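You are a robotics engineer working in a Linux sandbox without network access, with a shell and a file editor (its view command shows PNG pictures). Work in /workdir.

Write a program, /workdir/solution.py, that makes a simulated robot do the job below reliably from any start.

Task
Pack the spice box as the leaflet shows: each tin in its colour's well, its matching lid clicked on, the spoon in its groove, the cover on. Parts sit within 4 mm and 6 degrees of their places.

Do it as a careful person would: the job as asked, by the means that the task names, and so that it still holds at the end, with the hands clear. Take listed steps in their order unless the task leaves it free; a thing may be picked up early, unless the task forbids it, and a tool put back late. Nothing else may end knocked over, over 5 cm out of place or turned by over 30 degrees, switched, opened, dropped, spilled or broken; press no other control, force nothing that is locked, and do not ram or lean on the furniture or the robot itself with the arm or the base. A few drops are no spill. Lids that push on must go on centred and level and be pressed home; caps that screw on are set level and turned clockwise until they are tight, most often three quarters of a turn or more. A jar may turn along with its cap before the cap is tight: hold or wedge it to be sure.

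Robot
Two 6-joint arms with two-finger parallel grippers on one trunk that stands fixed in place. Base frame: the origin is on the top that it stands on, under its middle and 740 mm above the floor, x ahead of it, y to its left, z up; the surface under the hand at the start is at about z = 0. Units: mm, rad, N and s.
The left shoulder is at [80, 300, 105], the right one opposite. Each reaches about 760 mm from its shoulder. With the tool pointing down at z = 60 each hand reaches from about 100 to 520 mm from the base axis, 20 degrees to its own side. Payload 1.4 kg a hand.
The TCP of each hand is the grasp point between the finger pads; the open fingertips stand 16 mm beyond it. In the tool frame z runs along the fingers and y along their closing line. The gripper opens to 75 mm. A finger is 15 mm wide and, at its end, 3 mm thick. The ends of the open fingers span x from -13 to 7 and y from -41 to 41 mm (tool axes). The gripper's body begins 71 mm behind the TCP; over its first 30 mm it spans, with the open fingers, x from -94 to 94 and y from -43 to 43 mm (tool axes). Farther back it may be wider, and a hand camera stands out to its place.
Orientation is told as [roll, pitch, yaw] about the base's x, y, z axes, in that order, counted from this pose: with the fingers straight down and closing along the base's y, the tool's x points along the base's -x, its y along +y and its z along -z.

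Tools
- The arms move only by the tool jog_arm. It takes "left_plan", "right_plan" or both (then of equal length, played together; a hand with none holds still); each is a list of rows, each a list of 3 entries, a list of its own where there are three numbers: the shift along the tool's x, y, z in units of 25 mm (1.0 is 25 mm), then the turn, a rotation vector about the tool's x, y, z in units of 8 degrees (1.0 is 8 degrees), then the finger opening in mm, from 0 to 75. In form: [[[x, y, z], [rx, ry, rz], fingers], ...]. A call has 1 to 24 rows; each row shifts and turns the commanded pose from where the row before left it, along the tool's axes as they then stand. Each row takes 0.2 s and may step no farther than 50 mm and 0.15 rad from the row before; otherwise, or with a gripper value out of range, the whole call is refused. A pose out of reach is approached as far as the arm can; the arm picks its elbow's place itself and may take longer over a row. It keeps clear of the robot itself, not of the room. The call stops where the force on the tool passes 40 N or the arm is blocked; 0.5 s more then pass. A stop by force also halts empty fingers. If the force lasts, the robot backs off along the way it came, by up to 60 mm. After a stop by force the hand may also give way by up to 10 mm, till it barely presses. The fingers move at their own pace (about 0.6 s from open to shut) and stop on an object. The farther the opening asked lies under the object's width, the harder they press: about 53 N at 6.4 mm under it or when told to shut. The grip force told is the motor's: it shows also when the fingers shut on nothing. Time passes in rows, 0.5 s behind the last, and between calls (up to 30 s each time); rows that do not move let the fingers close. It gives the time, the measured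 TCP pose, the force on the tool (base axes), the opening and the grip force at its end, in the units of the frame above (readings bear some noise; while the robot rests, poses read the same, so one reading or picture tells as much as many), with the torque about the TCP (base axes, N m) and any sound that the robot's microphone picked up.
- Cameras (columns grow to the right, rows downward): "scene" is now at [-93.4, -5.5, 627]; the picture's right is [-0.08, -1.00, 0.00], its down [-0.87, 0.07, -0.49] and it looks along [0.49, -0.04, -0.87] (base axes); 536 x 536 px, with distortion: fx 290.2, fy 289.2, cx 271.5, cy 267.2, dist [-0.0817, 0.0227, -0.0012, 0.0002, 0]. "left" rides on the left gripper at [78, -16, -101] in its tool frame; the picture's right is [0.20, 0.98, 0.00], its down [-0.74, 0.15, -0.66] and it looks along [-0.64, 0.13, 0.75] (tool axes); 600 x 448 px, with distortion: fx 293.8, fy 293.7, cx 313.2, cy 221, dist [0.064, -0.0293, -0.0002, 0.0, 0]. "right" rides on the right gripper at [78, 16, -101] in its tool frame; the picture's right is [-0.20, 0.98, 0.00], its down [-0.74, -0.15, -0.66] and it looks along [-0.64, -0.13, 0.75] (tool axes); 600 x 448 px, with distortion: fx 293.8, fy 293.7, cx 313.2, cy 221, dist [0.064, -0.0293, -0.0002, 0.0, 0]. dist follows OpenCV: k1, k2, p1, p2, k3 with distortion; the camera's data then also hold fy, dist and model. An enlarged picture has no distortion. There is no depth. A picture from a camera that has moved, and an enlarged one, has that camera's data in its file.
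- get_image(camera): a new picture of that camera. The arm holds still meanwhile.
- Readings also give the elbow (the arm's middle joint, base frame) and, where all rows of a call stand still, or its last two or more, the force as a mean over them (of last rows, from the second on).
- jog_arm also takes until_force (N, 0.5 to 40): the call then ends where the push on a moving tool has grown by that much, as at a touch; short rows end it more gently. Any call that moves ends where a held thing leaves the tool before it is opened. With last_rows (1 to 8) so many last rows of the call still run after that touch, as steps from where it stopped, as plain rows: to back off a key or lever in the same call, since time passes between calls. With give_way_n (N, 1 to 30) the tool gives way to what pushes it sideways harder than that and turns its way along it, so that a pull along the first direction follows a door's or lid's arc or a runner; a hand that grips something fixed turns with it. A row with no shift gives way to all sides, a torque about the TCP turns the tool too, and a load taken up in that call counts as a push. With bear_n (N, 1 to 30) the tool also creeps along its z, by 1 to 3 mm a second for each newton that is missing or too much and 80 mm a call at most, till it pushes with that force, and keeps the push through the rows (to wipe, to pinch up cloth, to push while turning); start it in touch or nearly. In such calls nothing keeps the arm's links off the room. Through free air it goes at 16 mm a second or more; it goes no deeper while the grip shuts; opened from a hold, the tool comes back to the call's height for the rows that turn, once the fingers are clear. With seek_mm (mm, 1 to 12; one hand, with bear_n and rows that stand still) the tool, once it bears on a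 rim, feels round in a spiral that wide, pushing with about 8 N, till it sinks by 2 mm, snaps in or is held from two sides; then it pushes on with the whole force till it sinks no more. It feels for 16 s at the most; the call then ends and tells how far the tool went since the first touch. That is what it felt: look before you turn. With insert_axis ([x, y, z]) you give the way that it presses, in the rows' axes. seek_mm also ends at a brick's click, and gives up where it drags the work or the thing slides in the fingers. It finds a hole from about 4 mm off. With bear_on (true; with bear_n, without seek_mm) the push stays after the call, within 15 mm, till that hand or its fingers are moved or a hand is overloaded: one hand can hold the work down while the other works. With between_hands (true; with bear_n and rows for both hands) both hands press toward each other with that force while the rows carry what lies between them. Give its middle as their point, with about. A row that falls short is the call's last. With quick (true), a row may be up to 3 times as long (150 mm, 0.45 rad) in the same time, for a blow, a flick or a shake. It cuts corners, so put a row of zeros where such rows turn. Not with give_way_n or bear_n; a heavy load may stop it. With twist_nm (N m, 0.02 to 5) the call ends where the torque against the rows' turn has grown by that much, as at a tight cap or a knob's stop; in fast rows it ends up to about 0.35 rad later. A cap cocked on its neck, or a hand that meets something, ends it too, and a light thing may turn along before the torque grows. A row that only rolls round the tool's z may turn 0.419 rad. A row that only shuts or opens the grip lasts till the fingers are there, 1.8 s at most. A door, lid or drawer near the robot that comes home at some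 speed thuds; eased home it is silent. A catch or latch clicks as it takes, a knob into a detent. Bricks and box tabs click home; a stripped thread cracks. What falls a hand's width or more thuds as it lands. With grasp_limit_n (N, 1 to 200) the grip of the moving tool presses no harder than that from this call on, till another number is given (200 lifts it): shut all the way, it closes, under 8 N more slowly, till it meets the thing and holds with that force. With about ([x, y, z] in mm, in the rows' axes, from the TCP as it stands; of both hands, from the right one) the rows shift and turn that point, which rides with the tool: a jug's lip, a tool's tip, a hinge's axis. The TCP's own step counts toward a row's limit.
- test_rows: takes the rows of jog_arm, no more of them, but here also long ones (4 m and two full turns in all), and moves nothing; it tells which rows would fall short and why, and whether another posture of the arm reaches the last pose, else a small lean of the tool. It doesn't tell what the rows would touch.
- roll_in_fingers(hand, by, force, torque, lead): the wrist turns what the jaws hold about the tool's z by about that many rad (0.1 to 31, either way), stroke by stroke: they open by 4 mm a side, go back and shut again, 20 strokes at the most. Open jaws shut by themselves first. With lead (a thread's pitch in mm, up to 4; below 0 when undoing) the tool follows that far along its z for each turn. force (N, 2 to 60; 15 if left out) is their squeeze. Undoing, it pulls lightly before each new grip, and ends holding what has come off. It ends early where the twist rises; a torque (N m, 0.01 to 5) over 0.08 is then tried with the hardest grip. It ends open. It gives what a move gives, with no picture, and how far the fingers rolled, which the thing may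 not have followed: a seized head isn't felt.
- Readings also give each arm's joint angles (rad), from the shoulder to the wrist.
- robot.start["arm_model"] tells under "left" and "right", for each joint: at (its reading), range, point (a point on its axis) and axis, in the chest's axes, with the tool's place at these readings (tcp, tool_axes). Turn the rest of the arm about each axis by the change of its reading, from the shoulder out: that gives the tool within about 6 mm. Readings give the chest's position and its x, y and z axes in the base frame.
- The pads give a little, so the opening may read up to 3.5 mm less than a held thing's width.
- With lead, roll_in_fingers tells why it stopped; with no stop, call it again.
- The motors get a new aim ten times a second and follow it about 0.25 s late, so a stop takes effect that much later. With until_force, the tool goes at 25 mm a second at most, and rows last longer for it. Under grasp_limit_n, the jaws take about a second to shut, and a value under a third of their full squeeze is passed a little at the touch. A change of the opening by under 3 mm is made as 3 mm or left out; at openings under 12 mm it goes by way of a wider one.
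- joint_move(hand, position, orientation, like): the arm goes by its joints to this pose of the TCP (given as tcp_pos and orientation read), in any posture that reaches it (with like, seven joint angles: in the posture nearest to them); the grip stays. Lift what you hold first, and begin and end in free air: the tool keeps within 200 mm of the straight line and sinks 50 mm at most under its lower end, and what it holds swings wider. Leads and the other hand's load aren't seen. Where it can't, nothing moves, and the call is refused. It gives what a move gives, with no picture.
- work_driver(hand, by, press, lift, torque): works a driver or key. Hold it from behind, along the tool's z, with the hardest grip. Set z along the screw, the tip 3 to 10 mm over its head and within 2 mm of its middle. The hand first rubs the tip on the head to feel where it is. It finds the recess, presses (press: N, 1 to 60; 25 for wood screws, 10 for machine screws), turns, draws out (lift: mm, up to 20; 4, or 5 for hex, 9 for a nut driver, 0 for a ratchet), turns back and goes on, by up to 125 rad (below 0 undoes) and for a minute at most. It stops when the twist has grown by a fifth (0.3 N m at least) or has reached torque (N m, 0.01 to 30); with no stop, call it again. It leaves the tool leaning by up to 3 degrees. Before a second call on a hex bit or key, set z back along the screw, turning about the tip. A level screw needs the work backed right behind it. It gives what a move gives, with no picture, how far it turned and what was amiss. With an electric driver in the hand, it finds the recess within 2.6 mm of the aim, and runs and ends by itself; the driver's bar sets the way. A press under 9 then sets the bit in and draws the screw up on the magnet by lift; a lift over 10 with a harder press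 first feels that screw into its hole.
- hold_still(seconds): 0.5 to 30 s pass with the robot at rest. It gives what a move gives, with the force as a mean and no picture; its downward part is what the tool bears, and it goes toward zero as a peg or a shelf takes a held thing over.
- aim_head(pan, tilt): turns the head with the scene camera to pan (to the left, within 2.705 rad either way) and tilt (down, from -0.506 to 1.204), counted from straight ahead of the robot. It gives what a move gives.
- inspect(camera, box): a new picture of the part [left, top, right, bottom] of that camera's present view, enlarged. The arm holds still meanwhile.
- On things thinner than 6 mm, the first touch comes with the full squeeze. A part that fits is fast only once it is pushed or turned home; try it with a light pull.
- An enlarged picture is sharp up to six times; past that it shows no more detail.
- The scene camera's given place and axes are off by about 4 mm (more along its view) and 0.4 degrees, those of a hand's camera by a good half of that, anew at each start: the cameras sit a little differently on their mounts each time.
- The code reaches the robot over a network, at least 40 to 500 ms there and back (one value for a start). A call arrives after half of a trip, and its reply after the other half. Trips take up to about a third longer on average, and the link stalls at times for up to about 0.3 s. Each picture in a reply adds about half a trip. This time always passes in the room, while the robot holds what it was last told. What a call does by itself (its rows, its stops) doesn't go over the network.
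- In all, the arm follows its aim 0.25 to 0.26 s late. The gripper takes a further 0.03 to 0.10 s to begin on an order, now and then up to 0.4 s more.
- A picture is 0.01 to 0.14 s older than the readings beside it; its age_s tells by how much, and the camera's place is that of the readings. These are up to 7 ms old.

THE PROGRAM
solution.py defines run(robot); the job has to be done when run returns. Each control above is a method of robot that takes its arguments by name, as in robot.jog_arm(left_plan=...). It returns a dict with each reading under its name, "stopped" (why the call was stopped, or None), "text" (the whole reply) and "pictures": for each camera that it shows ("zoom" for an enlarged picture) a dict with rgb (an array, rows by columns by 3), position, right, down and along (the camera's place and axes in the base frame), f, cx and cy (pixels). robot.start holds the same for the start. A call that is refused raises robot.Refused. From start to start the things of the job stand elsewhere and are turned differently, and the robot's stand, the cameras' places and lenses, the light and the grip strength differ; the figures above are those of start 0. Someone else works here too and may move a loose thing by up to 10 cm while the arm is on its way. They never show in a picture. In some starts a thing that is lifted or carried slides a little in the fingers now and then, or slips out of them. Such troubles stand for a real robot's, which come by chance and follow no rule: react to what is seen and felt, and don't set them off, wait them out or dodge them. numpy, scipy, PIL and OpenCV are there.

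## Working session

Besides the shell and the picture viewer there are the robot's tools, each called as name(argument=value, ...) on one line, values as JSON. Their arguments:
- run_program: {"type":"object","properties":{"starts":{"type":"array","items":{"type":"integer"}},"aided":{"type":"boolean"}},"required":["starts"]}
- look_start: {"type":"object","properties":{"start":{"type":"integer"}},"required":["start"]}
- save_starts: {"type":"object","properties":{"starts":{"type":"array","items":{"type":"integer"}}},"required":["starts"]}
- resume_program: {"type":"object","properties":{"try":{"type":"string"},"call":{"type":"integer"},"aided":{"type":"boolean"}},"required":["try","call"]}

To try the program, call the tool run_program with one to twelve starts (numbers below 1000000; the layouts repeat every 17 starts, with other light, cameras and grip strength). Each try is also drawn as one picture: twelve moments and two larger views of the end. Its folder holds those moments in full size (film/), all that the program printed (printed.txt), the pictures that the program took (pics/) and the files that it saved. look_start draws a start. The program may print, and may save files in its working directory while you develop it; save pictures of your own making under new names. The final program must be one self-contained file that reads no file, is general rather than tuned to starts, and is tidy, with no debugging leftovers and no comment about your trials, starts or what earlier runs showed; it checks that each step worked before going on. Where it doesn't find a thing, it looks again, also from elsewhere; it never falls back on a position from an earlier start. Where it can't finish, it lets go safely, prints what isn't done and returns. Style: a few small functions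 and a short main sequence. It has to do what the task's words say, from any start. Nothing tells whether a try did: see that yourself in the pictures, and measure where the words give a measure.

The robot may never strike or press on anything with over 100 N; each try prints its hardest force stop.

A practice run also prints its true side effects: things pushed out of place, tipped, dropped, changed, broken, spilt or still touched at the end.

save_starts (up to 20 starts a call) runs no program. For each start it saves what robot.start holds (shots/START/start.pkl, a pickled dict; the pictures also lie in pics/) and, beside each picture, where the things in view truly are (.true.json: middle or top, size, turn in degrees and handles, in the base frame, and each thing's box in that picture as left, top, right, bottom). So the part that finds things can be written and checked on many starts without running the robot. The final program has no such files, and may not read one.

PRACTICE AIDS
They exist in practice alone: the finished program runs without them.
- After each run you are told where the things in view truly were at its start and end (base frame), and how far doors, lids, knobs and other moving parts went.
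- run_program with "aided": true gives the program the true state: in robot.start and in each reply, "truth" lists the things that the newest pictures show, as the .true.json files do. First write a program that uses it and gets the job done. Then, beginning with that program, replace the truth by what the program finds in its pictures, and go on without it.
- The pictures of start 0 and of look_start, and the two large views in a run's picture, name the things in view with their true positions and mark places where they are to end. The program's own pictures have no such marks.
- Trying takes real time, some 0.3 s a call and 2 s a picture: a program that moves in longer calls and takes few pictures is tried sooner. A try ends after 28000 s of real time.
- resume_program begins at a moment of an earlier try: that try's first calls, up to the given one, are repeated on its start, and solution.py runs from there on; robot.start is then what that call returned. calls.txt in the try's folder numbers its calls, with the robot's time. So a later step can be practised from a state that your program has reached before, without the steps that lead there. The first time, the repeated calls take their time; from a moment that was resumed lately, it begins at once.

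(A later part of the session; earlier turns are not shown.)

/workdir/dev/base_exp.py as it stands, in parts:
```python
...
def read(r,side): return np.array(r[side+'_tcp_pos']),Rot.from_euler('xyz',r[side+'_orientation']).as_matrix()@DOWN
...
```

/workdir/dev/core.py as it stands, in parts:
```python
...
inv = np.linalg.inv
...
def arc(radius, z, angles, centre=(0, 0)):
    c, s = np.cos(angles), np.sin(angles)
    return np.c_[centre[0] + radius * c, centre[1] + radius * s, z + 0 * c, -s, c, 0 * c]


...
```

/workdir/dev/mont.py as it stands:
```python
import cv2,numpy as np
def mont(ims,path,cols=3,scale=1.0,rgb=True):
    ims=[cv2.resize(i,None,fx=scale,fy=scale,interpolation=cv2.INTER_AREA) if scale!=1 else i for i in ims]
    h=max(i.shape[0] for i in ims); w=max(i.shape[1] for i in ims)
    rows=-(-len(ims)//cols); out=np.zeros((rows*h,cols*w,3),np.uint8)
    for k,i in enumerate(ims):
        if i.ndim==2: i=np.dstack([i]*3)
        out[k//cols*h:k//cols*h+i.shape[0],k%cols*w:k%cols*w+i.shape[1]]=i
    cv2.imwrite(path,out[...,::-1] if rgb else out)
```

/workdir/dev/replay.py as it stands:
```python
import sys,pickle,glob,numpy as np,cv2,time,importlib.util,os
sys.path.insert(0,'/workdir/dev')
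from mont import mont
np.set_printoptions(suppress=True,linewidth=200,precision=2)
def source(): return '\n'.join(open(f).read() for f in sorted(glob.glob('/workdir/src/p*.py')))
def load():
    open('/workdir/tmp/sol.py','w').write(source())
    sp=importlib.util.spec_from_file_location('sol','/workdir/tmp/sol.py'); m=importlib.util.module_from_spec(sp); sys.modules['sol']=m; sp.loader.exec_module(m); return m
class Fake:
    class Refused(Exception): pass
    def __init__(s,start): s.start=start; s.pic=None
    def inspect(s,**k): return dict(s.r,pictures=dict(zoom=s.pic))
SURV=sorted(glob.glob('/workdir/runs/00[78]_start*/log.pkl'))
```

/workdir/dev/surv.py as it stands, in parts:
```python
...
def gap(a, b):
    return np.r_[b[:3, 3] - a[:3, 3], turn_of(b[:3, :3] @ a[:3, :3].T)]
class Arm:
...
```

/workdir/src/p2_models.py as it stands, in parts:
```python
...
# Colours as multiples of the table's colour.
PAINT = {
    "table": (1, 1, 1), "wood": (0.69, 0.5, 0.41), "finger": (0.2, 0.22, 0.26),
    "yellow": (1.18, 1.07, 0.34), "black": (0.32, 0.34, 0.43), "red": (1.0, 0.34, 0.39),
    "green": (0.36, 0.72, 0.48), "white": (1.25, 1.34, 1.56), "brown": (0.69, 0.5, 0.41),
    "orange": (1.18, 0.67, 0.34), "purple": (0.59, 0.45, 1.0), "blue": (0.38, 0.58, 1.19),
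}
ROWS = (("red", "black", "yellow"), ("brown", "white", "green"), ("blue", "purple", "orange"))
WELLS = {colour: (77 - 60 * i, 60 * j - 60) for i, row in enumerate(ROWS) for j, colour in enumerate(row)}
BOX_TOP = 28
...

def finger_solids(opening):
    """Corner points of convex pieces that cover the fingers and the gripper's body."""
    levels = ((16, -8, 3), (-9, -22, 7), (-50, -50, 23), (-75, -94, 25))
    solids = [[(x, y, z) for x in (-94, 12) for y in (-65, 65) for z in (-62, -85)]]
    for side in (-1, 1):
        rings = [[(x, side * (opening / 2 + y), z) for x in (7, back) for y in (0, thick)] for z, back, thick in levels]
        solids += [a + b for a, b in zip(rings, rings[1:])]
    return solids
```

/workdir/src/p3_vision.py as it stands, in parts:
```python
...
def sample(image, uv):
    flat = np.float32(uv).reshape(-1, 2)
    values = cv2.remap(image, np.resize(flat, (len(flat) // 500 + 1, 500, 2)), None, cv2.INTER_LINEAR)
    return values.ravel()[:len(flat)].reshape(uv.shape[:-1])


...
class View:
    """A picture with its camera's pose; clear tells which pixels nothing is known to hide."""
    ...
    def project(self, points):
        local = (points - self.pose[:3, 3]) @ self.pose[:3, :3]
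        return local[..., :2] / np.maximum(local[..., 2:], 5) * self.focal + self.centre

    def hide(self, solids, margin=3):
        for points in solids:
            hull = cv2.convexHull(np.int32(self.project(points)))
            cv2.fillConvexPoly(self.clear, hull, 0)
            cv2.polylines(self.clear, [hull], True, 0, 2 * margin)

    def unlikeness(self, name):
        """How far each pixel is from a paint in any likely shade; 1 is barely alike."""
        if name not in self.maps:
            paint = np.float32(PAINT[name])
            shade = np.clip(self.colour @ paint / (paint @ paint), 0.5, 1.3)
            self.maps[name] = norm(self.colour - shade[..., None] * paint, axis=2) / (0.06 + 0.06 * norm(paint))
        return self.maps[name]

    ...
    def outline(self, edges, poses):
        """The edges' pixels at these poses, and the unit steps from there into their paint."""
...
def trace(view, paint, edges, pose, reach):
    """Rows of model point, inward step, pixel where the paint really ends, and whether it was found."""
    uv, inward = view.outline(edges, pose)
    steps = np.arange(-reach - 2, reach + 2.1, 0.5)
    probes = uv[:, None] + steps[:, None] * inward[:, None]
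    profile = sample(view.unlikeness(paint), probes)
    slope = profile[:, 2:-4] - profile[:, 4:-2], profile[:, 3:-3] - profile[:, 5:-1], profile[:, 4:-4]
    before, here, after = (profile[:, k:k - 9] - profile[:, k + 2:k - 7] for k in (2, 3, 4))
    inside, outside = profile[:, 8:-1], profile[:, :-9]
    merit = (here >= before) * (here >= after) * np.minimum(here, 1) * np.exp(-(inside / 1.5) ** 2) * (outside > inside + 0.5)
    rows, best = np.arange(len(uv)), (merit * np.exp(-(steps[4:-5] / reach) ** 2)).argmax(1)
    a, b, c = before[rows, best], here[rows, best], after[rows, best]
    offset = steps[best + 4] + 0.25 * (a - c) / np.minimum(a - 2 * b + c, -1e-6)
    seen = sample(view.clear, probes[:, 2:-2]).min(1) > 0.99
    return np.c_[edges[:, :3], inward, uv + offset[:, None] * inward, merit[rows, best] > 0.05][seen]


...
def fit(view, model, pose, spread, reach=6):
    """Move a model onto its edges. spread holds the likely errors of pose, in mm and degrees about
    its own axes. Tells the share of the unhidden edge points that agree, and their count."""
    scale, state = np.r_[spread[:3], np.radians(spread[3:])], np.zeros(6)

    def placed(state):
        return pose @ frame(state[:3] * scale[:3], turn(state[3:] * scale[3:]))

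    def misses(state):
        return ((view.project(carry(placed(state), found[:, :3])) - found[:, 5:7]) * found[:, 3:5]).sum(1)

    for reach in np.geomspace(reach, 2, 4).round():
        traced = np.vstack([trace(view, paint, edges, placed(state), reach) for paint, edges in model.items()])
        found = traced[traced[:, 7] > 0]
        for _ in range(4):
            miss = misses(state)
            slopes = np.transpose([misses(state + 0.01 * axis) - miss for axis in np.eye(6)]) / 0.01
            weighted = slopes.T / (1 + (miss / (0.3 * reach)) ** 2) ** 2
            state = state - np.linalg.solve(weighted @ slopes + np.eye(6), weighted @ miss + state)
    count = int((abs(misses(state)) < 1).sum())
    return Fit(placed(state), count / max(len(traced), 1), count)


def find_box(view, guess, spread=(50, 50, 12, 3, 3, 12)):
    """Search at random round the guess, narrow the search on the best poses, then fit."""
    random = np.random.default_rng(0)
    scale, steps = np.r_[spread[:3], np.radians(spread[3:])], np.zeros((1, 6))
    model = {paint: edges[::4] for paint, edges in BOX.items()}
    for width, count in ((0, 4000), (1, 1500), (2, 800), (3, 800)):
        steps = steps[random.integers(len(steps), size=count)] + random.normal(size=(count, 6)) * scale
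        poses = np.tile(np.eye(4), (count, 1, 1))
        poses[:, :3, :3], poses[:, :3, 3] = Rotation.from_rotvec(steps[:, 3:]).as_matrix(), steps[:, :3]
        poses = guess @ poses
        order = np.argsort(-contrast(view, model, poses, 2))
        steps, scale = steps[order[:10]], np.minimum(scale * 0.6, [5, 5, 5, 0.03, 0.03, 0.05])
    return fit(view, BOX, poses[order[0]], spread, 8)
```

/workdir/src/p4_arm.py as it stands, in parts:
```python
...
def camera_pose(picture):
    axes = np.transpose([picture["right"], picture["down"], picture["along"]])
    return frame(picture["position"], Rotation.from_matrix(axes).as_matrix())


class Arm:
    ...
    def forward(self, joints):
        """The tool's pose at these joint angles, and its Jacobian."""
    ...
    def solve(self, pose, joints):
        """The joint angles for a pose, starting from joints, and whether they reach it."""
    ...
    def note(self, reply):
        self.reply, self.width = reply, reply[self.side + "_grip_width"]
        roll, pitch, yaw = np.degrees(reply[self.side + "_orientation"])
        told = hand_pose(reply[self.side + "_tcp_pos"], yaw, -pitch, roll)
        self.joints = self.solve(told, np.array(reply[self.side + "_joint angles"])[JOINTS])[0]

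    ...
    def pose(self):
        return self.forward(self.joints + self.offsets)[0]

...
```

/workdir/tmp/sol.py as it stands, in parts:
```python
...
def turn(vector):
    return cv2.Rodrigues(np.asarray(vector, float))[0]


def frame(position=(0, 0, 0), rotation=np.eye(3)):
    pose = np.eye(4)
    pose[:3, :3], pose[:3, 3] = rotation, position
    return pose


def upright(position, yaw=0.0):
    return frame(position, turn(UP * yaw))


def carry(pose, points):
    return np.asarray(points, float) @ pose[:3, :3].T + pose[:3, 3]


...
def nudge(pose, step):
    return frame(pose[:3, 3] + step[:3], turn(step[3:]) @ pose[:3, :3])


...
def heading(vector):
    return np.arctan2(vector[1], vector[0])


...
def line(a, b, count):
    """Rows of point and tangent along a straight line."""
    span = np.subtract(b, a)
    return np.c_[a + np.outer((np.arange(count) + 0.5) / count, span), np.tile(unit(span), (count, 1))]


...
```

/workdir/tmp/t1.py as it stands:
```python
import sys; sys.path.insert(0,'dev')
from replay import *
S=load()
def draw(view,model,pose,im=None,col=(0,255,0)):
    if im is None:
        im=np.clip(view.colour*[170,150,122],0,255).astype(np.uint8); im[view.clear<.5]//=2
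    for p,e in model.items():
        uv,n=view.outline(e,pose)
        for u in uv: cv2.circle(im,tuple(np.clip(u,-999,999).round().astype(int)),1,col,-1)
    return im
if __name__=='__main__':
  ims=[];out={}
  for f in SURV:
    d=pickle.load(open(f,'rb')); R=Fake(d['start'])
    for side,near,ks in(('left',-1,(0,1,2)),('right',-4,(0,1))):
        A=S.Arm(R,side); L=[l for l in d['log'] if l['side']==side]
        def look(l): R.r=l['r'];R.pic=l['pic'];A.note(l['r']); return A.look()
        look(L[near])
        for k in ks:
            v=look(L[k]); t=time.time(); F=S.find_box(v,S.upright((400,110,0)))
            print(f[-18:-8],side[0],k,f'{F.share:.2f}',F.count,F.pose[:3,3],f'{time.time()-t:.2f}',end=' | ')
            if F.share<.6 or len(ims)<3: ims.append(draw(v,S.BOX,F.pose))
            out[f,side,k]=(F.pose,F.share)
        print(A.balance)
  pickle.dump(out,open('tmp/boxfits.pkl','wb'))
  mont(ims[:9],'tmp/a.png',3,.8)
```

View /workdir/tmp/a.png

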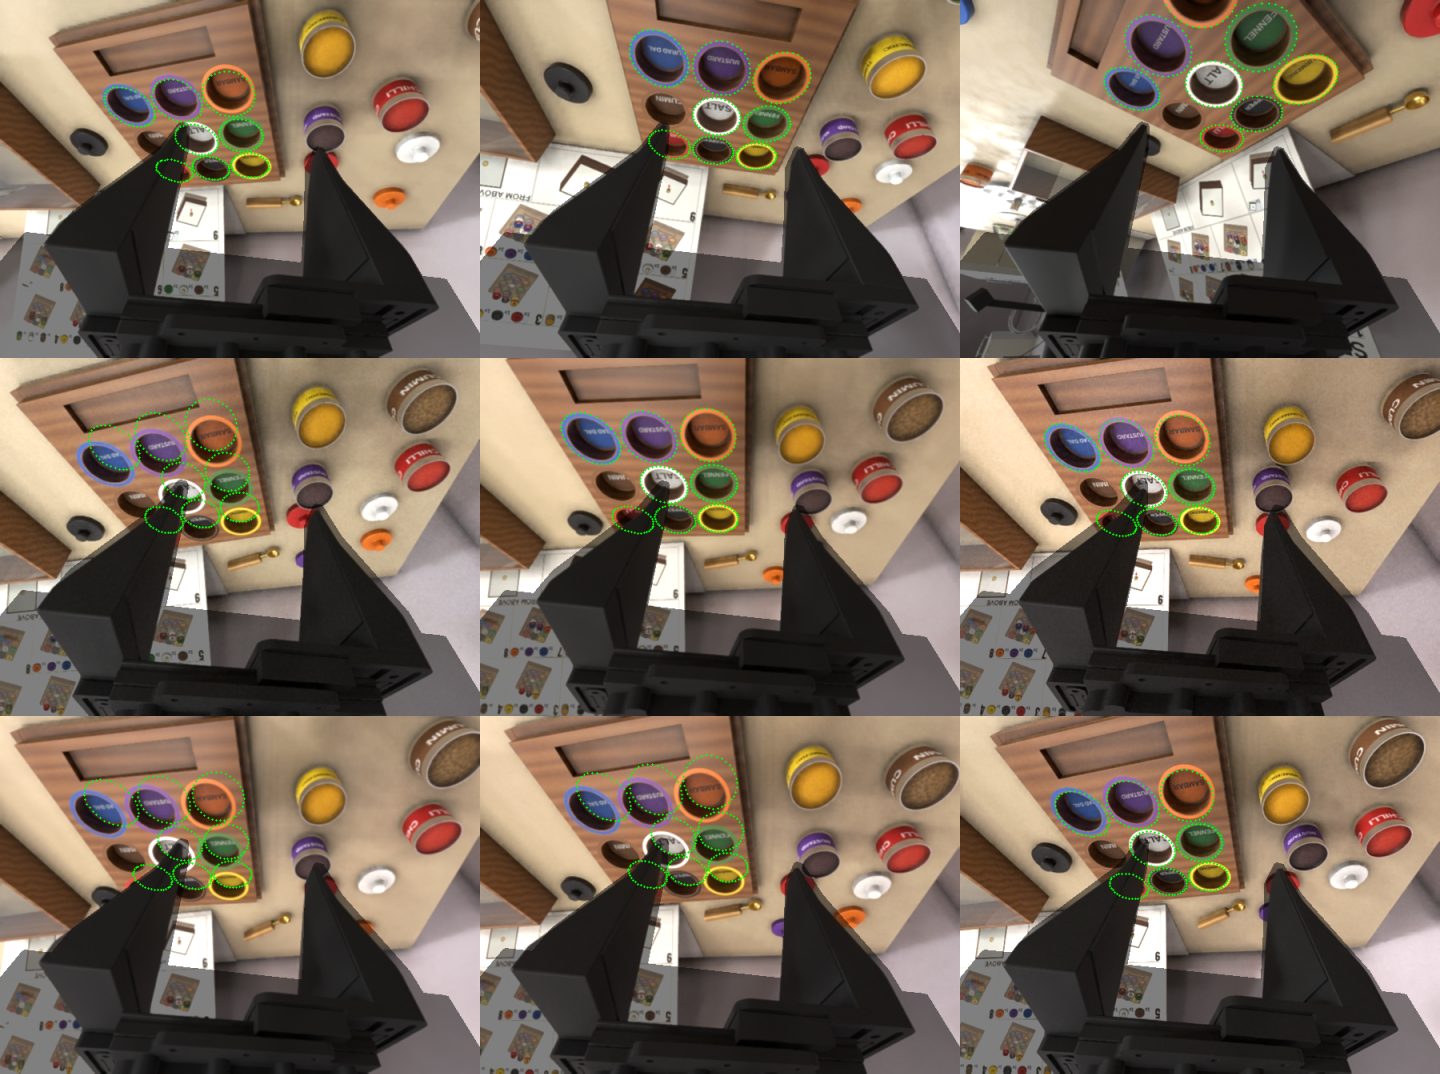

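```bash
cd /workdir && python - <<'E'
s=open('src/p3_vision.py').read()
a=s.index('def find_box')
s=s[:a]+'''def find_box(view, guess, spread=(50, 50, 12, 3, 3, 12)):
    """Search at random round the guess for poses that bring each ring near its colour, then fit."""
    random = np.random.default_rng(0)
    scale, steps = np.r_[spread[:3], np.radians(spread[3:])], np.zeros((1, 6))
    rings = [(cv2.distanceTransform(np.uint8((view.unlikeness(colour) > 1) | (view.clear == 0)), cv2.DIST_L2, 3),
              arc(26, BOX_TOP, 10, centre=WELLS[colour])) for colour in BOX]
    for pixels in (20, 10, 5, 3, 2):
        steps = steps[random.integers(len(steps), size=2000)] + random.normal(size=(2000, 6)) * scale
        poses = np.tile(np.eye(4), (len(steps), 1, 1))
        poses[:, :3, :3], poses[:, :3, 3] = Rotation.from_rotvec(steps[:, 3:]).as_matrix(), steps[:, :3]
        poses = guess @ poses
        nearness = sum(sample(np.exp(-away / pixels), view.outline(ring, poses)[0]).sum(1) for away, ring in rings)
        order = np.argsort(-nearness)
        steps, scale = steps[order[:20]], np.minimum(scale, np.array([0.5, 0.5, 0.4, 0.002, 0.002, 0.004]) * pixels)
    return fit(view, BOX, poses[order[0]], spread, 6)

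'''
s=s.replace("    slope = profile[:, 2:-4] - profile[:, 4:-2], profile[:, 3:-3] - profile[:, 5:-1], profile[:, 4:-4]\n","")
s=s.replace("np.geomspace(reach, 2, 4)","np.geomspace(reach, 2, 5)")
open('src/p3_vision.py','w').write(s)
E
python tmp/t1.py | sed 's/\[[^]]*\]//g'
cat > tmp/t2.py <<'E'
from t1 import *
B=pickle.load(open('tmp/boxfits.pkl','rb')); C={}
for f in SURV:
    d=pickle.load(open(f,'rb')); R=Fake(d['start'])
    for side,near,ks in(('left',-1,(1,2)),('right',-4,(0,1))):
        A=S.Arm(R,side); L=[l for l in d['log'] if l['side']==side]
        def look(l): R.r=l['r'];R.pic=l['pic'];A.note(l['r']); return A.look()
        look(L[near])
        for k in ks:
            v=look(L[k]); P,sh=B[f,side,k]
            if sh<.6: continue
            def col(pts):
                uv=v.project(S.carry(P,pts)); ok=S.sample(v.clear,uv)>.99
                return np.median([S.sample(v.colour[...,c].copy(),uv[ok]) for c in range(3)],axis=1) if ok.sum()>5 else None
            for c,w in S.WELLS.items():
                x=col(S.arc(26,28,40,centre=w)[:,:3])
                if x is not None: C.setdefault(c,[]).append(x)
            C.setdefault('wood',[]).append(col(np.array([(x,y,28) for x in(47,-13) for y in (-90,-30,30,90)]+[(x+3,y,28) for x in(47,-13) for y in (-90,-30,30,90)])))
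            x=col(np.array([(x,y,0) for x in range(-100,100,10) for y in(-125,-115,115)]))
            if x is not None: C.setdefault('table',[]).append(x)
for c,x in C.items():
    x=np.array(x); m=np.median(x,0); sh=x@m/(m@m); print(c,m,'shade',np.percentile(sh,[0,50,100]),'resid',np.percentile(np.linalg.norm(x-sh[:,None]*m,axis=1),[50,90,100]))
E
PYTHONPATH=tmp python tmp/t2.py
```

```text
07_start13 l 0 0.43 107  0.20 | 07_start13 l 1 0.62 168  0.18 | 07_start13 l 2 0.81 216  0.18 | 
07_start13 r 0 0.73 175  0.18 | 07_start13 r 1 0.76 214  0.18 | 
007_start7 l 0 0.39 89  0.18 | 007_start7 l 1 0.71 198  0.18 | 007_start7 l 2 0.81 213  0.18 | 
007_start7 r 0 0.75 170  0.18 | 007_start7 r 1 0.65 174  0.18 | 
008_start0 l 0 0.32 77  0.18 | 008_start0 l 1 0.72 196  0.19 | 008_start0 l 2 0.81 197  0.18 | 
008_start0 r 0 0.71 161  0.18 | 008_start0 r 1 0.69 182  0.18 | 
008_start1 l 0 0.62 154  0.17 | 008_start1 l 1 0.73 196  0.17 | 008_start1 l 2 0.81 216  0.17 | 
008_start1 r 0 0.71 166  0.17 | 008_start1 r 1 0.74 201  0.17 | 
08_start11 l 0 0.39 92  0.17 | 08_start11 l 1 0.73 203  0.17 | 08_start11 l 2 0.81 215  0.17 | 
08_start11 r 0 0.70 171  0.17 | 08_start11 r 1 0.68 187  0.17 | 
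08_start12 l 0 0.75 196  0.17 | 08_start12 l 1 0.76 210  0.17 | 08_start12 l 2 0.83 185  0.18 | 
08_start12 r 0 0.68 165  0.17 | 08_start12 r 1 0.69 183  0.17 | 
08_start15 l 0 0.39 88  0.18 | 08_start15 l 1 0.71 184  0.18 | 08_start15 l 2 0.80 216  0.18 | 
08_start15 r 0 0.75 186  0.17 | 08_start15 r 1 0.74 206  0.18 | 
008_start3 l 0 0.37 87  0.17 | 008_start3 l 1 0.73 200  0.17 | 008_start3 l 2 0.81 205  0.18 | 
008_start3 r 0 0.72 181  0.17 | 008_start3 r 1 0.74 207  0.17 | 
008_start4 l 0 0.70 165  0.17 | 008_start4 l 1 0.74 208  0.17 | 008_start4 l 2 0.82 213  0.18 | 
008_start4 r 0 0.75 177  0.17 | 008_start4 r 1 0.74 212  0.18 | 
008_start5 l 0 0.59 149  0.17 | 008_start5 l 1 0.71 195  0.17 | 008_start5 l 2 0.82 208  0.17 | 
008_start5 r 0 0.71 183  0.17 | 008_start5 r 1 0.72 196  0.18 | 
008_start8 l 0 0.19 44  0.17 | 008_start8 l 1 0.74 202  0.17 | 008_start8 l 2 0.81 216  0.18 | 
008_start8 r 0 0.71 170  0.17 | 008_start8 r 1 0.74 197  0.17 | 
008_start9 l 0 0.70 172  0.17 | 008_start9 l 1 0.73 196  0.17 | 008_start9 l 2 0.82 216  0.18 | 
008_start9 r 0 0.78 179  0.18 | 008_start9 r 1 0.75 210  0.17 | Traceback (most recent call last):
  File "/workdir/tmp/t2.py", line 1, in <module>
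    from t1 import *
  File "/workdir/tmp/t1.py", line 2, in <module>
    from replay import *
  File "/workdir/dev/replay.py", line 1, in <module>
    import sys,pickle,glob,numpy as np,cv2,time,importlib.util,os
ModuleNotFoundError: No module named 'cv2'
```

```bash
cd /workdir && echo $PYTHONPATH; python tmp/t2.py
```

```text
red [1.11 0.49 0.48] shade [0.94 1.   1.12] resid [0.03 0.05 0.06]
black [0.46 0.4  0.41] shade [0.84 0.99 1.16] resid [0.02 0.04 0.06]
yellow [1.34 1.23 0.61] shade [0.84 1.   1.2 ] resid [0.04 0.11 0.13]
brown [0.79 0.62 0.56] shade [0.8  1.   1.13] resid [0.02 0.04 0.05]
white [1.47 1.56 1.83] shade [0.91 1.   1.22] resid [0.03 0.08 0.09]
green [0.53 0.8  0.58] shade [0.85 0.99 1.15] resid [0.04 0.07 0.08]
blue [0.44 0.65 1.29] shade [0.73 1.01 1.21] resid [0.03 0.09 0.13]
purple [0.66 0.49 1.05] shade [0.79 1.   1.27] resid [0.03 0.06 0.09]
orange [1.26 0.77 0.46] shade [0.86 1.01 1.12] resid [0.03 0.1  0.19]
wood [0.81 0.63 0.56] shade [0.85 0.99 1.13] resid [0.02 0.04 0.04]
table [1.   0.98 0.96] shade [0.74 1.   1.25] resid [0.03 0.13 0.14]
```

```bash
cd /workdir && python - <<'E'
s=open('src/p2_models.py').read()
a=s.index('PAINT = {'); b=s.index('ROWS =')
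s=s[:a]+'''PAINT = {
    "table": (1, 1, 1), "wood": (0.81, 0.63, 0.56), "finger": (0.2, 0.22, 0.26),
    "yellow": (1.34, 1.23, 0.55), "black": (0.42, 0.4, 0.43), "red": (1.11, 0.45, 0.45),
    "green": (0.48, 0.8, 0.56), "white": (1.47, 1.56, 1.83), "brown": (0.79, 0.62, 0.56),
    "orange": (1.26, 0.76, 0.43), "purple": (0.66, 0.49, 1.08), "blue": (0.43, 0.65, 1.3),
}
'''+s[b:]
open('src/p2_models.py','w').write(s)
E
python tmp/t1.py | sed 's/\[[^]]*\]//g' | cut -c1-100 | awk 'NR%2==1'
cat > tmp/t3.py <<'E'
# fit the finger model (shared) and camera shift (per camera)
from t1 import *
from scipy.optimize import least_squares
def fmodel(p):
    t0,t1,z1,t2,xb,xc,xt=p; E=[]
    for s in(-1,1):
        h=37.5
        P=[(7,s*(h+t2),-45),(7,s*(h+t1),z1),(7,s*(h+t0),16)],[(xt,s*h,16),(xb,s*h,-9),(xc,s*h,-45)]
        for poly in P:
            for a,b in zip(poly,poly[1:]): E.append(S.line(*((a,b) if s>0 else (b,a)),10))
        E.append(S.line(*[(7,s*(h+t0-.5),16),(7,s*(h+.5),16)][::s],3))
    return {'finger':np.vstack(E)}
V=[]
for f in SURV:
    d=pickle.load(open(f,'rb')); R=Fake(d['start'])
    for side,near in(('left',-1),('right',-4)):
        A=S.Arm(R,side); L=[l for l in d['log'] if l['side']==side]
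        def look(l): R.r=l['r'];R.pic=l['pic'];A.note(l['r']); return A.look()
        look(L[near]); vs=[look(l) for l in L]
        v=vs[0]; v.colour=np.percentile([u.colour for u in vs],80,axis=0).astype(np.float32); v.pose=A.mount; v.clear[:]=1; V.append(v)
print([v.colour[260,150] for v in V[:6]],[v.colour[230,400] for v in V[:6]])
p=np.array([2.5,7,-9,21,-22,-47,-8.])
for it in range(6):
    Fs=[S.fit(v,fmodel(p),np.eye(4),[3,3,3,.3,.3,.3],12) for v in V]
    m=fmodel(p)['finger']; ids=np.arange(len(m))
    T=[S.trace(v,'finger',m,F.pose,4) for v,F in zip(V,Fs)]
    def res(x):
        m=fmodel(x[:7])['finger']; o=[]
        for k,(v,t) in enumerate(zip(V,T)):
            s=x[7+6*k:13+6*k]; P=S.frame(s[:3],S.turn(s[3:]))
            o.append(((v.project(S.carry(P,m[:,:3]))-t[:,5:7])*t[:,3:5]).sum(1)*t[:,7]); o.append(s/[2,2,2,.004,.004,.004])
        return np.concatenate(o)
    x0=np.r_[p,np.concatenate([S.gap(np.eye(4),F.pose) for F in Fs])]
    x=least_squares(res,x0,loss='soft_l1',x_scale='jac',max_nfev=8).x; p=x[:7]
    sh=x[7:].reshape(-1,6); print(p,np.mean([F.share for F in Fs]),sh[:,:3].mean(0),sh[:,:3].std(0),np.degrees(sh[:,3:].std(0)))
print(sh[::2,:3].mean(0),sh[1::2,:3].mean(0))
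ims=[]
for v,F in list(zip(V,Fs))[:4]: ims.append(cv2.resize(draw(v,fmodel(p),F.pose)[130:370],None,fx=1.5,fy=1.5))
mont(ims,'tmp/a.png',2)
E
python tmp/t3.py
```

```text
07_start13 l 0 0.72 178  0.18 | 07_start13 l 1 0.75 202  0.17 | 07_start13 l 2 0.81 215  0.17 | 
007_start7 l 0 0.71 165  0.17 | 007_start7 l 1 0.74 204  0.18 | 007_start7 l 2 0.79 208  0.17 | 
008_start0 l 0 0.73 178  0.17 | 008_start0 l 1 0.71 193  0.17 | 008_start0 l 2 0.76 186  0.18 | 
008_start1 l 0 0.69 171  0.17 | 008_start1 l 1 0.74 200  0.17 | 008_start1 l 2 0.81 216  0.17 | 
08_start11 l 0 0.73 170  0.18 | 08_start11 l 1 0.79 220  0.18 | 08_start11 l 2 0.84 223  0.17 | 
08_start12 l 0 0.75 197  0.17 | 08_start12 l 1 0.75 206  0.18 | 08_start12 l 2 0.76 171  0.17 | 
08_start15 l 0 0.76 172  0.18 | 08_start15 l 1 0.74 191  0.17 | 08_start15 l 2 0.80 214  0.17 | 
008_start3 l 0 0.76 179  0.17 | 008_start3 l 1 0.73 201  0.17 | 008_start3 l 2 0.79 200  0.17 | 
008_start4 l 0 0.70 164  0.17 | 008_start4 l 1 0.78 219  0.17 | 008_start4 l 2 0.77 200  0.18 | 
008_start5 l 0 0.72 181  0.17 | 008_start5 l 1 0.75 208  0.17 | 008_start5 l 2 0.82 208  0.17 | 
008_start8 l 0 0.72 167  0.17 | 008_start8 l 1 0.75 203  0.17 | 008_start8 l 2 0.80 213  0.17 | 
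008_start9 l 0 0.72 178  0.17 | 008_start9 l 1 0.76 205  0.17 | 008_start9 l 2 0.78 208  0.17 | 
[array([0.37, 0.4 , 0.47], dtype=float32), array([1.24, 1.32, 1.47], dtype=float32), array([0.34, 0.37, 0.42], dtype=float32), array([1.22, 1.22, 1.23], dtype=float32), array([0.36, 0.38, 0.42], dtype=float32), array([1.12, 1.23, 1.41], dtype=float32)] [array([0.43, 0.45, 0.55], dtype=float32), array([1.1 , 1.13, 1.17], dtype=float32), array([0.38, 0.41, 0.48], dtype=float32), array([0.9 , 0.94, 1.11], dtype=float32), array([0.41, 0.44, 0.52], dtype=float32), array([0.91, 0.93, 1.1 ], dtype=float32)]
[  1.91   6.78 -11.07  20.9  -23.9  -49.68  -4.71] 0.27858527131782945 [-1.75  0.   -1.27] [2.72 1.47 2.17] [0.16 0.08 0.09]
[  1.8    6.69 -11.08  20.87 -24.05 -49.48  -4.16] 0.3178294573643411 [-2.    0.09 -1.27] [2.8  1.37 1.99] [0.14 0.06 0.11]
[  1.74   6.66 -11.01  20.87 -24.61 -50.36  -4.75] 0.3173449612403101 [-2.05 -0.14 -1.36] [2.86 1.33 1.97] [0.15 0.05 0.12]
[  1.6    6.42 -10.84  20.67 -25.28 -50.77  -5.58] 0.31201550387596894 [-2.16 -0.19 -1.75] [3.1  1.32 2.38] [0.13 0.05 0.11]
[  1.59   6.42 -11.04  20.57 -25.15 -50.82  -5.55] 0.3187984496124031 [-2.28 -0.18 -1.54] [2.91 1.26 2.17] [0.14 0.06 0.12]
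[  1.63   6.53 -11.07  20.67 -24.81 -50.34  -5.17] 0.32025193798449614 [-2.26 -0.17 -1.6 ] [2.92 1.29 2.17] [0.13 0.06 0.1 ]
[-0.19 -0.05 -1.59] [-4.32 -0.29 -1.61]
```

View /workdir/tmp/a.png

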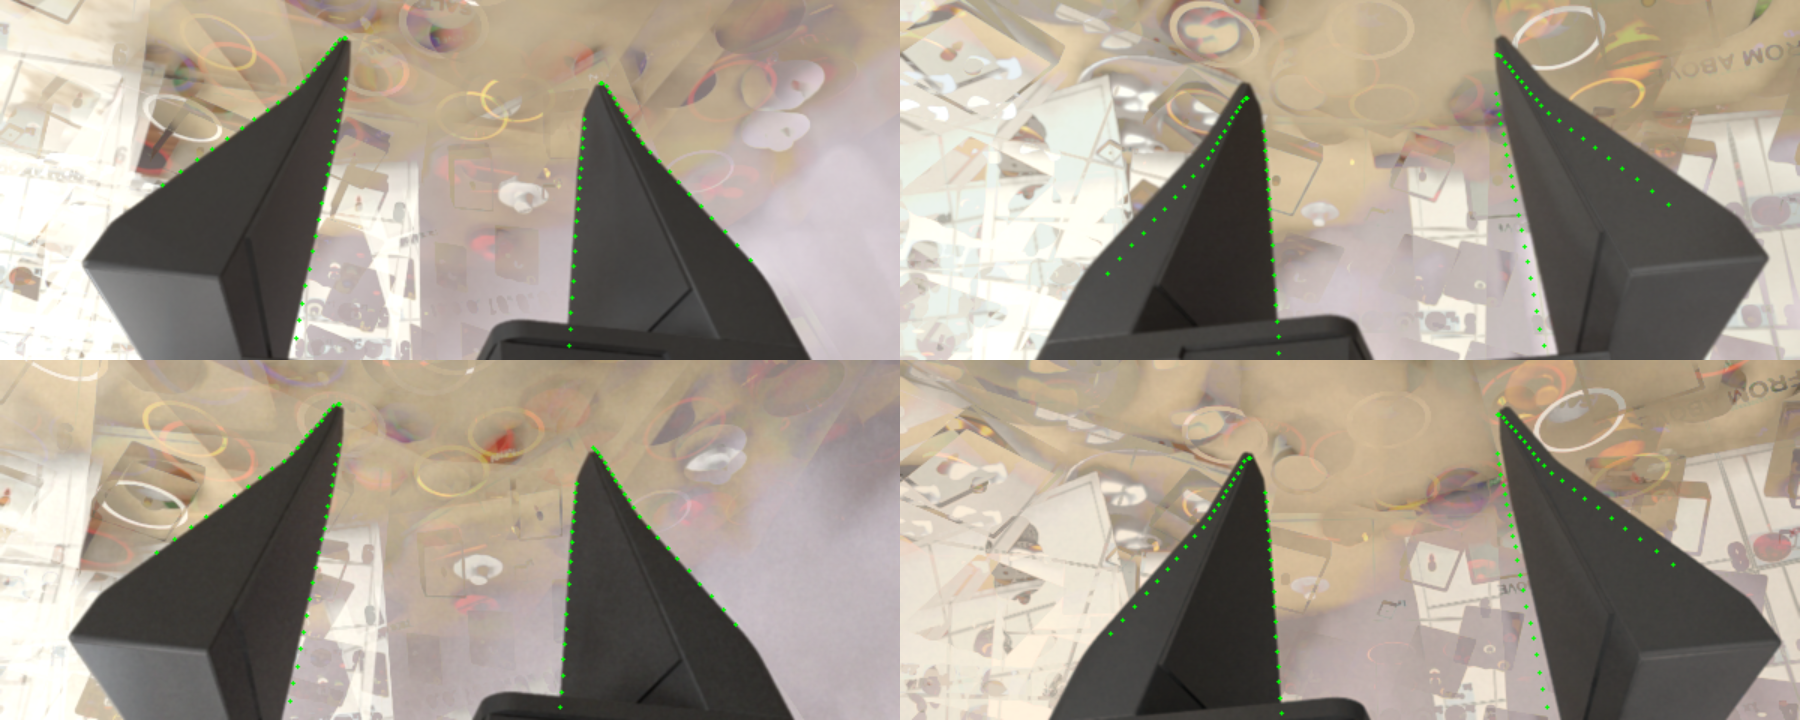

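```bash
cd /workdir && python - <<'E'
s=open('src/p3_vision.py').read()
a=s.index('    before, here, after ='); b=s.index('    rows, best =')
s=s[:a]+'''    before, here, after = (profile[:, k:k - 9] - profile[:, k + 2:k - 7] for k in (2, 3, 4))
    inside, rise = profile[:, 8:-1], profile[:, :-9] - profile[:, 8:-1]
    merit = (here >= before) * (here >= after) * (rise > 0.5) * np.sqrt(abs(here)) * np.exp(-(inside / (1.2 + 0.2 * abs(rise))) ** 2)
'''+s[b:]
s=s.replace("merit[rows, best] > 0.05","merit[rows, best] > 0.15")
open('src/p3_vision.py','w').write(s)
E
sed -i 's/"finger": (0.2, 0.22, 0.26)/"finger": (0.33, 0.36, 0.42)/' src/p2_models.py; python tmp/t3.py | tail -4
```

```text
[  1.62   6.26 -10.53  20.5  -28.63 -49.96  -9.69] 0.8895348837209304 [ 0.82  0.25 -3.18] [2.14 1.25 2.68] [0.19 0.08 0.12]
[  1.63   6.26 -10.52  20.5  -28.63 -49.98  -9.7 ] 0.8880813953488372 [ 0.82  0.25 -3.18] [2.14 1.25 2.68] [0.2  0.08 0.12]
[  1.63   6.26 -10.52  20.5  -28.62 -49.97  -9.69] 0.8895348837209301 [ 0.82  0.25 -3.18] [2.14 1.25 2.68] [0.19 0.08 0.12]
[ 0.71 -0.11 -3.22] [ 0.92  0.61 -3.13]
```

View /workdir/tmp/a.png

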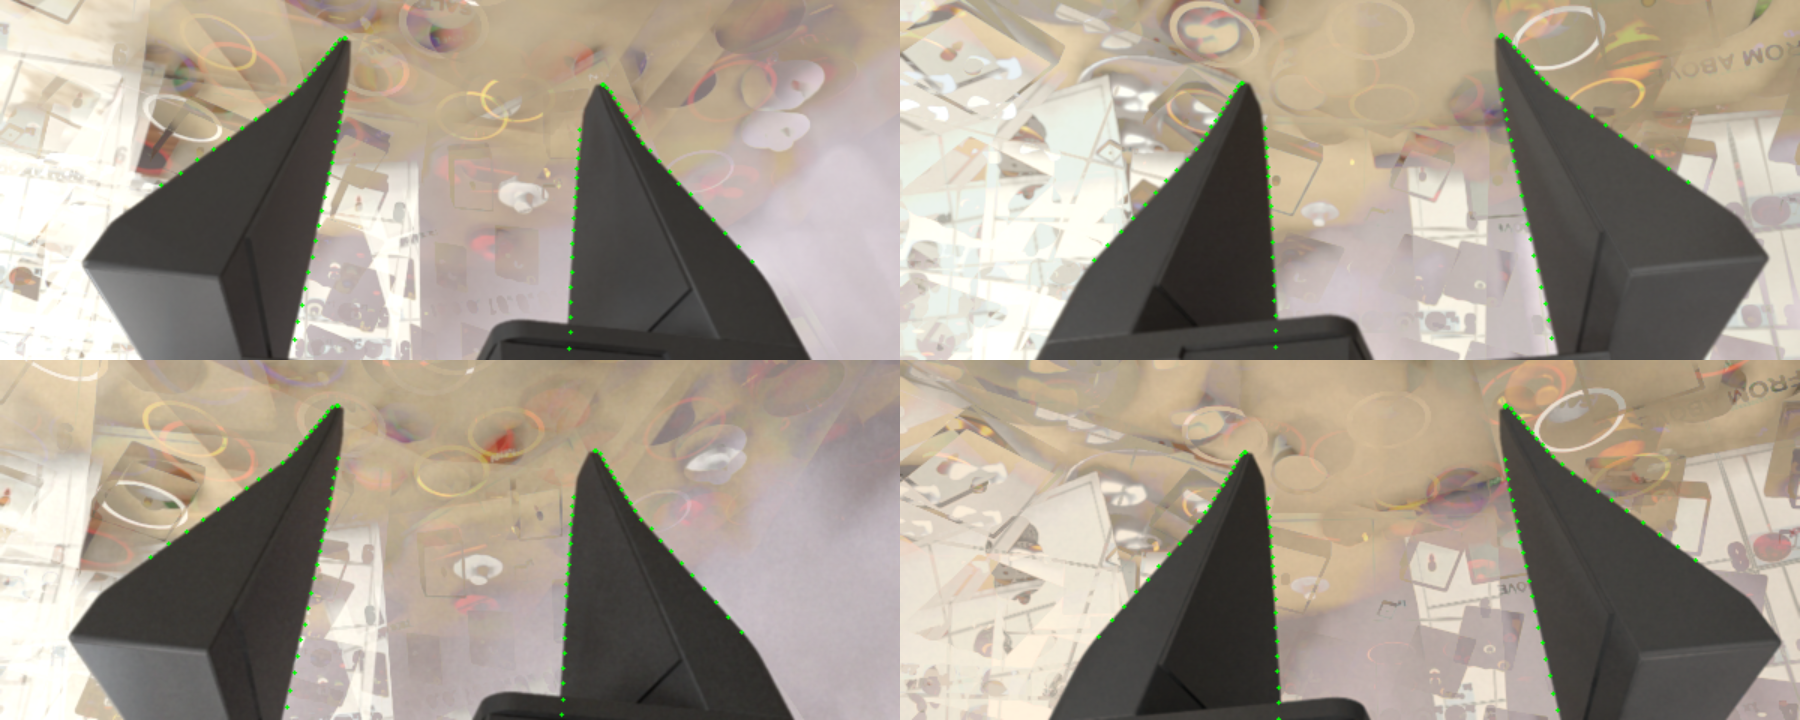

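```bash
cd /workdir && python - <<'E'
s=open('src/p2_models.py').read()
a=s.index('def finger_solids')
s=s[:a]+'''FINGER = ((13, -9, 1.6), (-13, -28, 6.3), (-48, -49, 20.5), (-75, -94, 25))  # z, far edge's x, thickness


def finger_model(opening):
    edges = []
    for side in (-1, 1):
        outer = [(7.8, side * (opening / 2 + thickness), z) for z, _, thickness in FINGER[2::-1]]
        inner = [(far, side * opening / 2, z) for z, far, _ in FINGER[:3]]
        edges += [line(*pair[::side], 10) for corners in (outer, inner) for pair in zip(corners, corners[1:])]
    return {"finger": np.vstack(edges)}


def finger_solids(opening):
    """Corner points of convex pieces that cover the fingers and the gripper's body."""
    solids = [[(x, y, z) for x in (-94, 12) for y in (-65, 65) for z in (-62, -85)]]
    for side in (-1, 1):
        slices = [[(x, side * (opening / 2 + y), z) for x in (8, far) for y in (0, thickness)] for z, far, thickness in FINGER]
        solids += [a + b for a, b in zip(slices, slices[1:])]
    return solids

'''
open('src/p2_models.py','w').write(s)
s=open('src/p4_arm.py').read()
a=s.index('    def look(')
s=s[:a]+'''    def look(self):
        """Take a picture. The first, of the bare table, also tells the colour cast and the camera's seat."""
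        picture = self.robot.inspect(camera=self.side, box=[0, 0, 600, 448])["pictures"]["zoom"]
        self.joints = self.solve(camera_pose(picture) @ inv(self.told_mount), self.joints)[0]
        if self.balance is None:
            self.balance = np.median(picture["rgb"][:150].reshape(-1, 3), axis=0)
            fingers = fit(View(picture, self.mount, self.balance), finger_model(self.width), np.eye(4), (3, 2, 3, 0.2, 0.2, 0.2), 12)
            self.mount = inv(fingers.pose) @ self.mount
        view = View(picture, self.pose @ self.mount, self.balance)
        view.hide([carry(self.pose, solid) for solid in finger_solids(self.width)])
        return view


def calibrate(arms, sightings):
    """Set each arm's joint offsets so that all sightings (arm, joints, view, box pose) agree on the box."""
    marks = np.array([(*well, BOX_TOP) for well in WELLS.values()])
    pixels = [view.project(carry(box, marks)) for _, _, view, box in sightings]
    guess = upright(sightings[0][3][:3, 3] * [1, 1, 0], heading(sightings[0][3][:3, 0]))
    spread = np.r_[np.tile([0.04] * 6 + [0.5] * 3 + [0.003] * 3, 2), 50, 50, 1.5, 0.002, 0.002, 0.2]

    def misses(state):
        errors, rows = (state * spread).reshape(5, 6), [state]
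        for (arm, joints, view, _), seen in zip(sightings, pixels):
            k = 2 * arms.index(arm)
            view.pose = arm.forward(joints + errors[k])[0] @ nudge(arm.mount, errors[k + 1])
            rows.append((view.project(carry(nudge(guess, errors[4]), marks)) - seen).ravel() / 0.7)
        return np.concatenate(rows)

    errors = (least_squares(misses, np.zeros(30), loss="soft_l1").x * spread).reshape(5, 6)
    for k, arm in enumerate(arms):
        arm.offsets, arm.mount = errors[2 * k], nudge(arm.mount, errors[2 * k + 1])
    box = nudge(guess, errors[4])
    return box

'''
open('src/p4_arm.py','w').write(s)
E
cat > dev/surveyed.py <<'E'
from replay import *
def surveyed(S,f,cache={}):
    d=pickle.load(open(f,'rb')); R=Fake(d['start']); arms=[]; sights=[]; Ls=[]
    def look(A,l): R.r=l['r'];R.pic=l['pic'];A.note(l['r']); return A.look()
    for side,near,ks in(('left',-1,(0,1,2)),('right',-4,(0,1))):
        A=S.Arm(R,side); arms.append(A); L=[l for l in d['log'] if l['side']==side]; Ls.append(L)
        look(A,L[near])
        for k in ks:
            v=look(A,L[k]); F=S.find_box(v,S.upright((400,110,0))); assert F.share>.5
            sights.append((A,A.joints,v,F.pose))
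    box=S.calibrate(arms,sights)
    truth={}
    for l in d['log']:
        for t in l['truth']: truth[t['name']]=t
    return arms,box,[look(A,l) for A,L in zip(arms,Ls) for l in L],truth
def draw(view,model,pose,im=None,col=(0,255,0)):
    if im is None:
        im=np.clip(view.colour*[150,132,110],0,255).astype(np.uint8); im[view.clear<.5]//=2
    for p,e in model.items():
        uv,n=view.outline(e,pose)
        for u in uv: cv2.circle(im,tuple(np.clip(u,-999,999).round().astype(int)),0,col,-1)
    return im
E
cat > tmp/t4.py <<'E'
import sys; sys.path.insert(0,'dev')
from surveyed import *
S=load(); C={}
for f in SURV:
    t=time.time(); arms,box,views,truth=surveyed(S,f); tb=truth['spice box']
    print(f[-15:-8],'box err',box[:3,3]-[*tb['centre'][:2],0],round(np.degrees(S.heading(box[:3,0]))-tb['yaw']-90,1),np.degrees(arms[0].offsets),np.degrees(arms[1].offsets),f'{time.time()-t:.1f}s')
    for n,t in truth.items():
        if 'tin' not in n: continue
        c=n.split()[0]; p=np.array([*t['centre'][:2],0])
        for v in views:
            dd=p-v.pose[:3,3]
            if np.linalg.norm(dd)>330 or np.linalg.norm(dd[:2])<90: continue
            P=S.upright(p,S.heading(dd))
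            def col(pts):
                uv=v.project(S.carry(P,pts)); ok=S.sample(v.clear,uv)>.99
                return np.median([S.sample(v.colour[...,c].copy(),uv[ok]) for c in range(3)],axis=1) if ok.mean()>.8 else None
            for k,pts in ([('lid',S.arc(16,10,20,60,300)),('side',S.arc(25,5,20,140,220))] if 'lid' in n else [('label',np.r_[S.arc(22,12,20,120,240),S.arc(22,25,20,120,240)]),('spice',S.arc(8,37,20))]):
                x=col(pts[:,:3])
                if x is not None: C.setdefault((k,c),[]).append(x)
for c,x in sorted(C.items()):
    x=np.array(x); m=np.median(x,0); sh=x@m/(m@m); print(c,len(x),m,'shade',np.percentile(sh,[3,97]),'resid',np.percentile(np.linalg.norm(x-sh[:,None]*m,axis=1),[50,85]))
E
python tmp/t4.py
```

```text
start13 box err [ 2.46 -4.43  0.23] 0.1 [-0.25  0.48 -0.67  0.06 -2.4  -2.51] [ 0.09  1.57 -2.51  2.56  3.31 -1.08] 1.6s
_start7 box err [-1.72  7.62  0.06] 1.6 [0.26 0.02 0.18 1.2  3.44 0.1 ] [-0.83  3.01 -3.85  3.58 -0.93  0.3 ] 1.5s
_start0 box err [-2.05 -3.8   0.08] -0.6 [ 0.74  0.41 -0.42  0.84  1.24  1.56] [-1.89  1.97 -2.58  5.12  0.43 -1.39] 1.4s
_start1 box err [-8.05 10.23 -0.02] 1.7 [-1.74 -0.2   0.76  2.85 -0.04 -1.44] [ 0.92  2.13 -2.83  2.47  0.86 -0.36] 1.4s
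start11 box err [-1.67 -0.5   0.07] 0.5 [-0.69  0.65 -0.44  1.59 -0.98  0.81] [-0.88  1.3  -1.78  2.45 -0.2  -0.59] 1.4s
start12 box err [12.46 -2.21  0.06] -0.2 [-0.08  1.11 -1.57 -1.39 -0.36 -0.19] [-2.21  3.52 -5.13  3.48  0.66  0.98] 1.5s
start15 box err [-6.95  7.25  0.19] 2.3 [-1.25 -0.14  0.67  2.64  0.19 -1.92] [ 1.41  2.65 -3.53  2.73  2.67 -1.32] 1.5s
_start3 box err [-0.84 11.11  0.18] 2.7 [-2.4   0.17  0.21  1.87 -0.79  0.15] [ 0.28  2.68 -3.97  1.68 -0.4   0.45] 1.4s
_start4 box err [16.03 12.35  0.35] 2.1 [-1.24  0.29 -0.96 -0.89  3.02  2.85] [-0.32  4.12 -6.22  0.19 -0.88 -0.68] 1.4s
_start5 box err [2.36 6.61 0.15] 1.8 [-1.35  0.42 -0.18  1.2   0.02  0.56] [ 0.09  2.15 -3.29  1.99  0.73  1.91] 1.4s
_start8 box err [-9.95  7.66 -0.08] 1.6 [-1.15  0.86 -0.    4.04  1.29  0.54] [ 0.41  2.96 -3.68  3.77  1.06 -0.35] 1.4s
_start9 box err [ 1.18 -1.31  0.09] 0.3 [ 0.19  0.26 -0.21  0.22 -0.16 -3.39] [-0.79  2.22 -2.95  2.97  0.17 -4.78] 1.5s
('label', 'black') 3 [0.62 0.6  0.59] shade [0.79 1.86] resid [0.02 0.03]
('label', 'blue') 17 [0.68 0.69 0.91] shade [0.71 1.43] resid [0.17 0.29]
('label', 'brown') 18 [0.75 0.72 0.72] shade [0.63 1.21] resid [0.03 0.13]
('label', 'green') 21 [0.71 0.78 0.68] shade [0.56 1.22] resid [0.05 0.13]
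('label', 'orange') 10 [0.61 0.5  0.42] shade [0.76 1.14] resid [0.09 0.15]
('label', 'purple') 6 [0.59 0.53 0.75] shade [0.8  1.25] resid [0.12 0.16]
('label', 'red') 5 [0.79 0.63 0.67] shade [0.76 1.11] resid [0.04 0.16]
('label', 'white') 2 [0.6  0.58 0.59] shade [0.87 1.13] resid [0.01 0.01]
('label', 'yellow') 35 [0.84 0.79 0.49] shade [0.81 1.36] resid [0.08 0.27]
('lid', 'black') 15 [0.37 0.4  0.48] shade [0.77 1.97] resid [0.01 0.04]
('lid', 'green') 11 [0.32 0.67 0.42] shade [0.92 1.6 ] resid [0.03 0.06]
('lid', 'red') 14 [1.06 0.36 0.42] shade [0.81 1.17] resid [0.03 0.05]
('lid', 'white') 4 [1.08 1.13 1.32] shade [0.78 1.09] resid [0.04 0.11]
('lid', 'yellow') 16 [1.32 1.24 0.53] shade [0.84 1.2 ] resid [0.03 0.07]
('side', 'black') 14 [0.63 0.66 0.71] shade [0.36 1.72] resid [0.05 0.12]
('side', 'green') 11 [0.87 0.85 0.83] shade [0.56 1.17] resid [0.03 0.06]
('side', 'red') 15 [0.96 0.36 0.41] shade [0.48 1.26] resid [0.05 0.22]
('side', 'white') 4 [0.83 0.81 0.9 ] shade [0.93 1.1 ] resid [0.07 0.08]
('side', 'yellow') 15 [1.13 1.04 0.52] shade [0.56 1.36] resid [0.1 0.2]
('spice', 'black') 3 [0.42 0.43 0.5 ] shade [0.74 1.8 ] resid [0.   0.06]
('spice', 'blue') 18 [1.06 1.09 1.13] shade [0.83 1.24] resid [0.02 0.03]
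('spice', 'brown') 19 [0.69 0.59 0.49] shade [0.89 1.15] resid [0.01 0.02]
('spice', 'green') 23 [0.79 0.96 0.65] shade [0.85 1.16] resid [0.02 0.06]
('spice', 'orange') 11 [0.89 0.56 0.34] shade [0.86 1.32] resid [0.03 0.1 ]
('spice', 'purple') 12 [0.47 0.41 0.5 ] shade [0.87 1.2 ] resid [0.01 0.02]
('spice', 'red') 10 [0.79 0.33 0.34] shade [0.86 1.29] resid [0.05 0.19]
('spice', 'white') 9 [1.17 1.28 1.49] shade [0.64 1.19] resid [0.02 0.09]
('spice', 'yellow') 32 [1.17 0.97 0.38] shade [0.77 1.24] resid [0.06 0.08]
```

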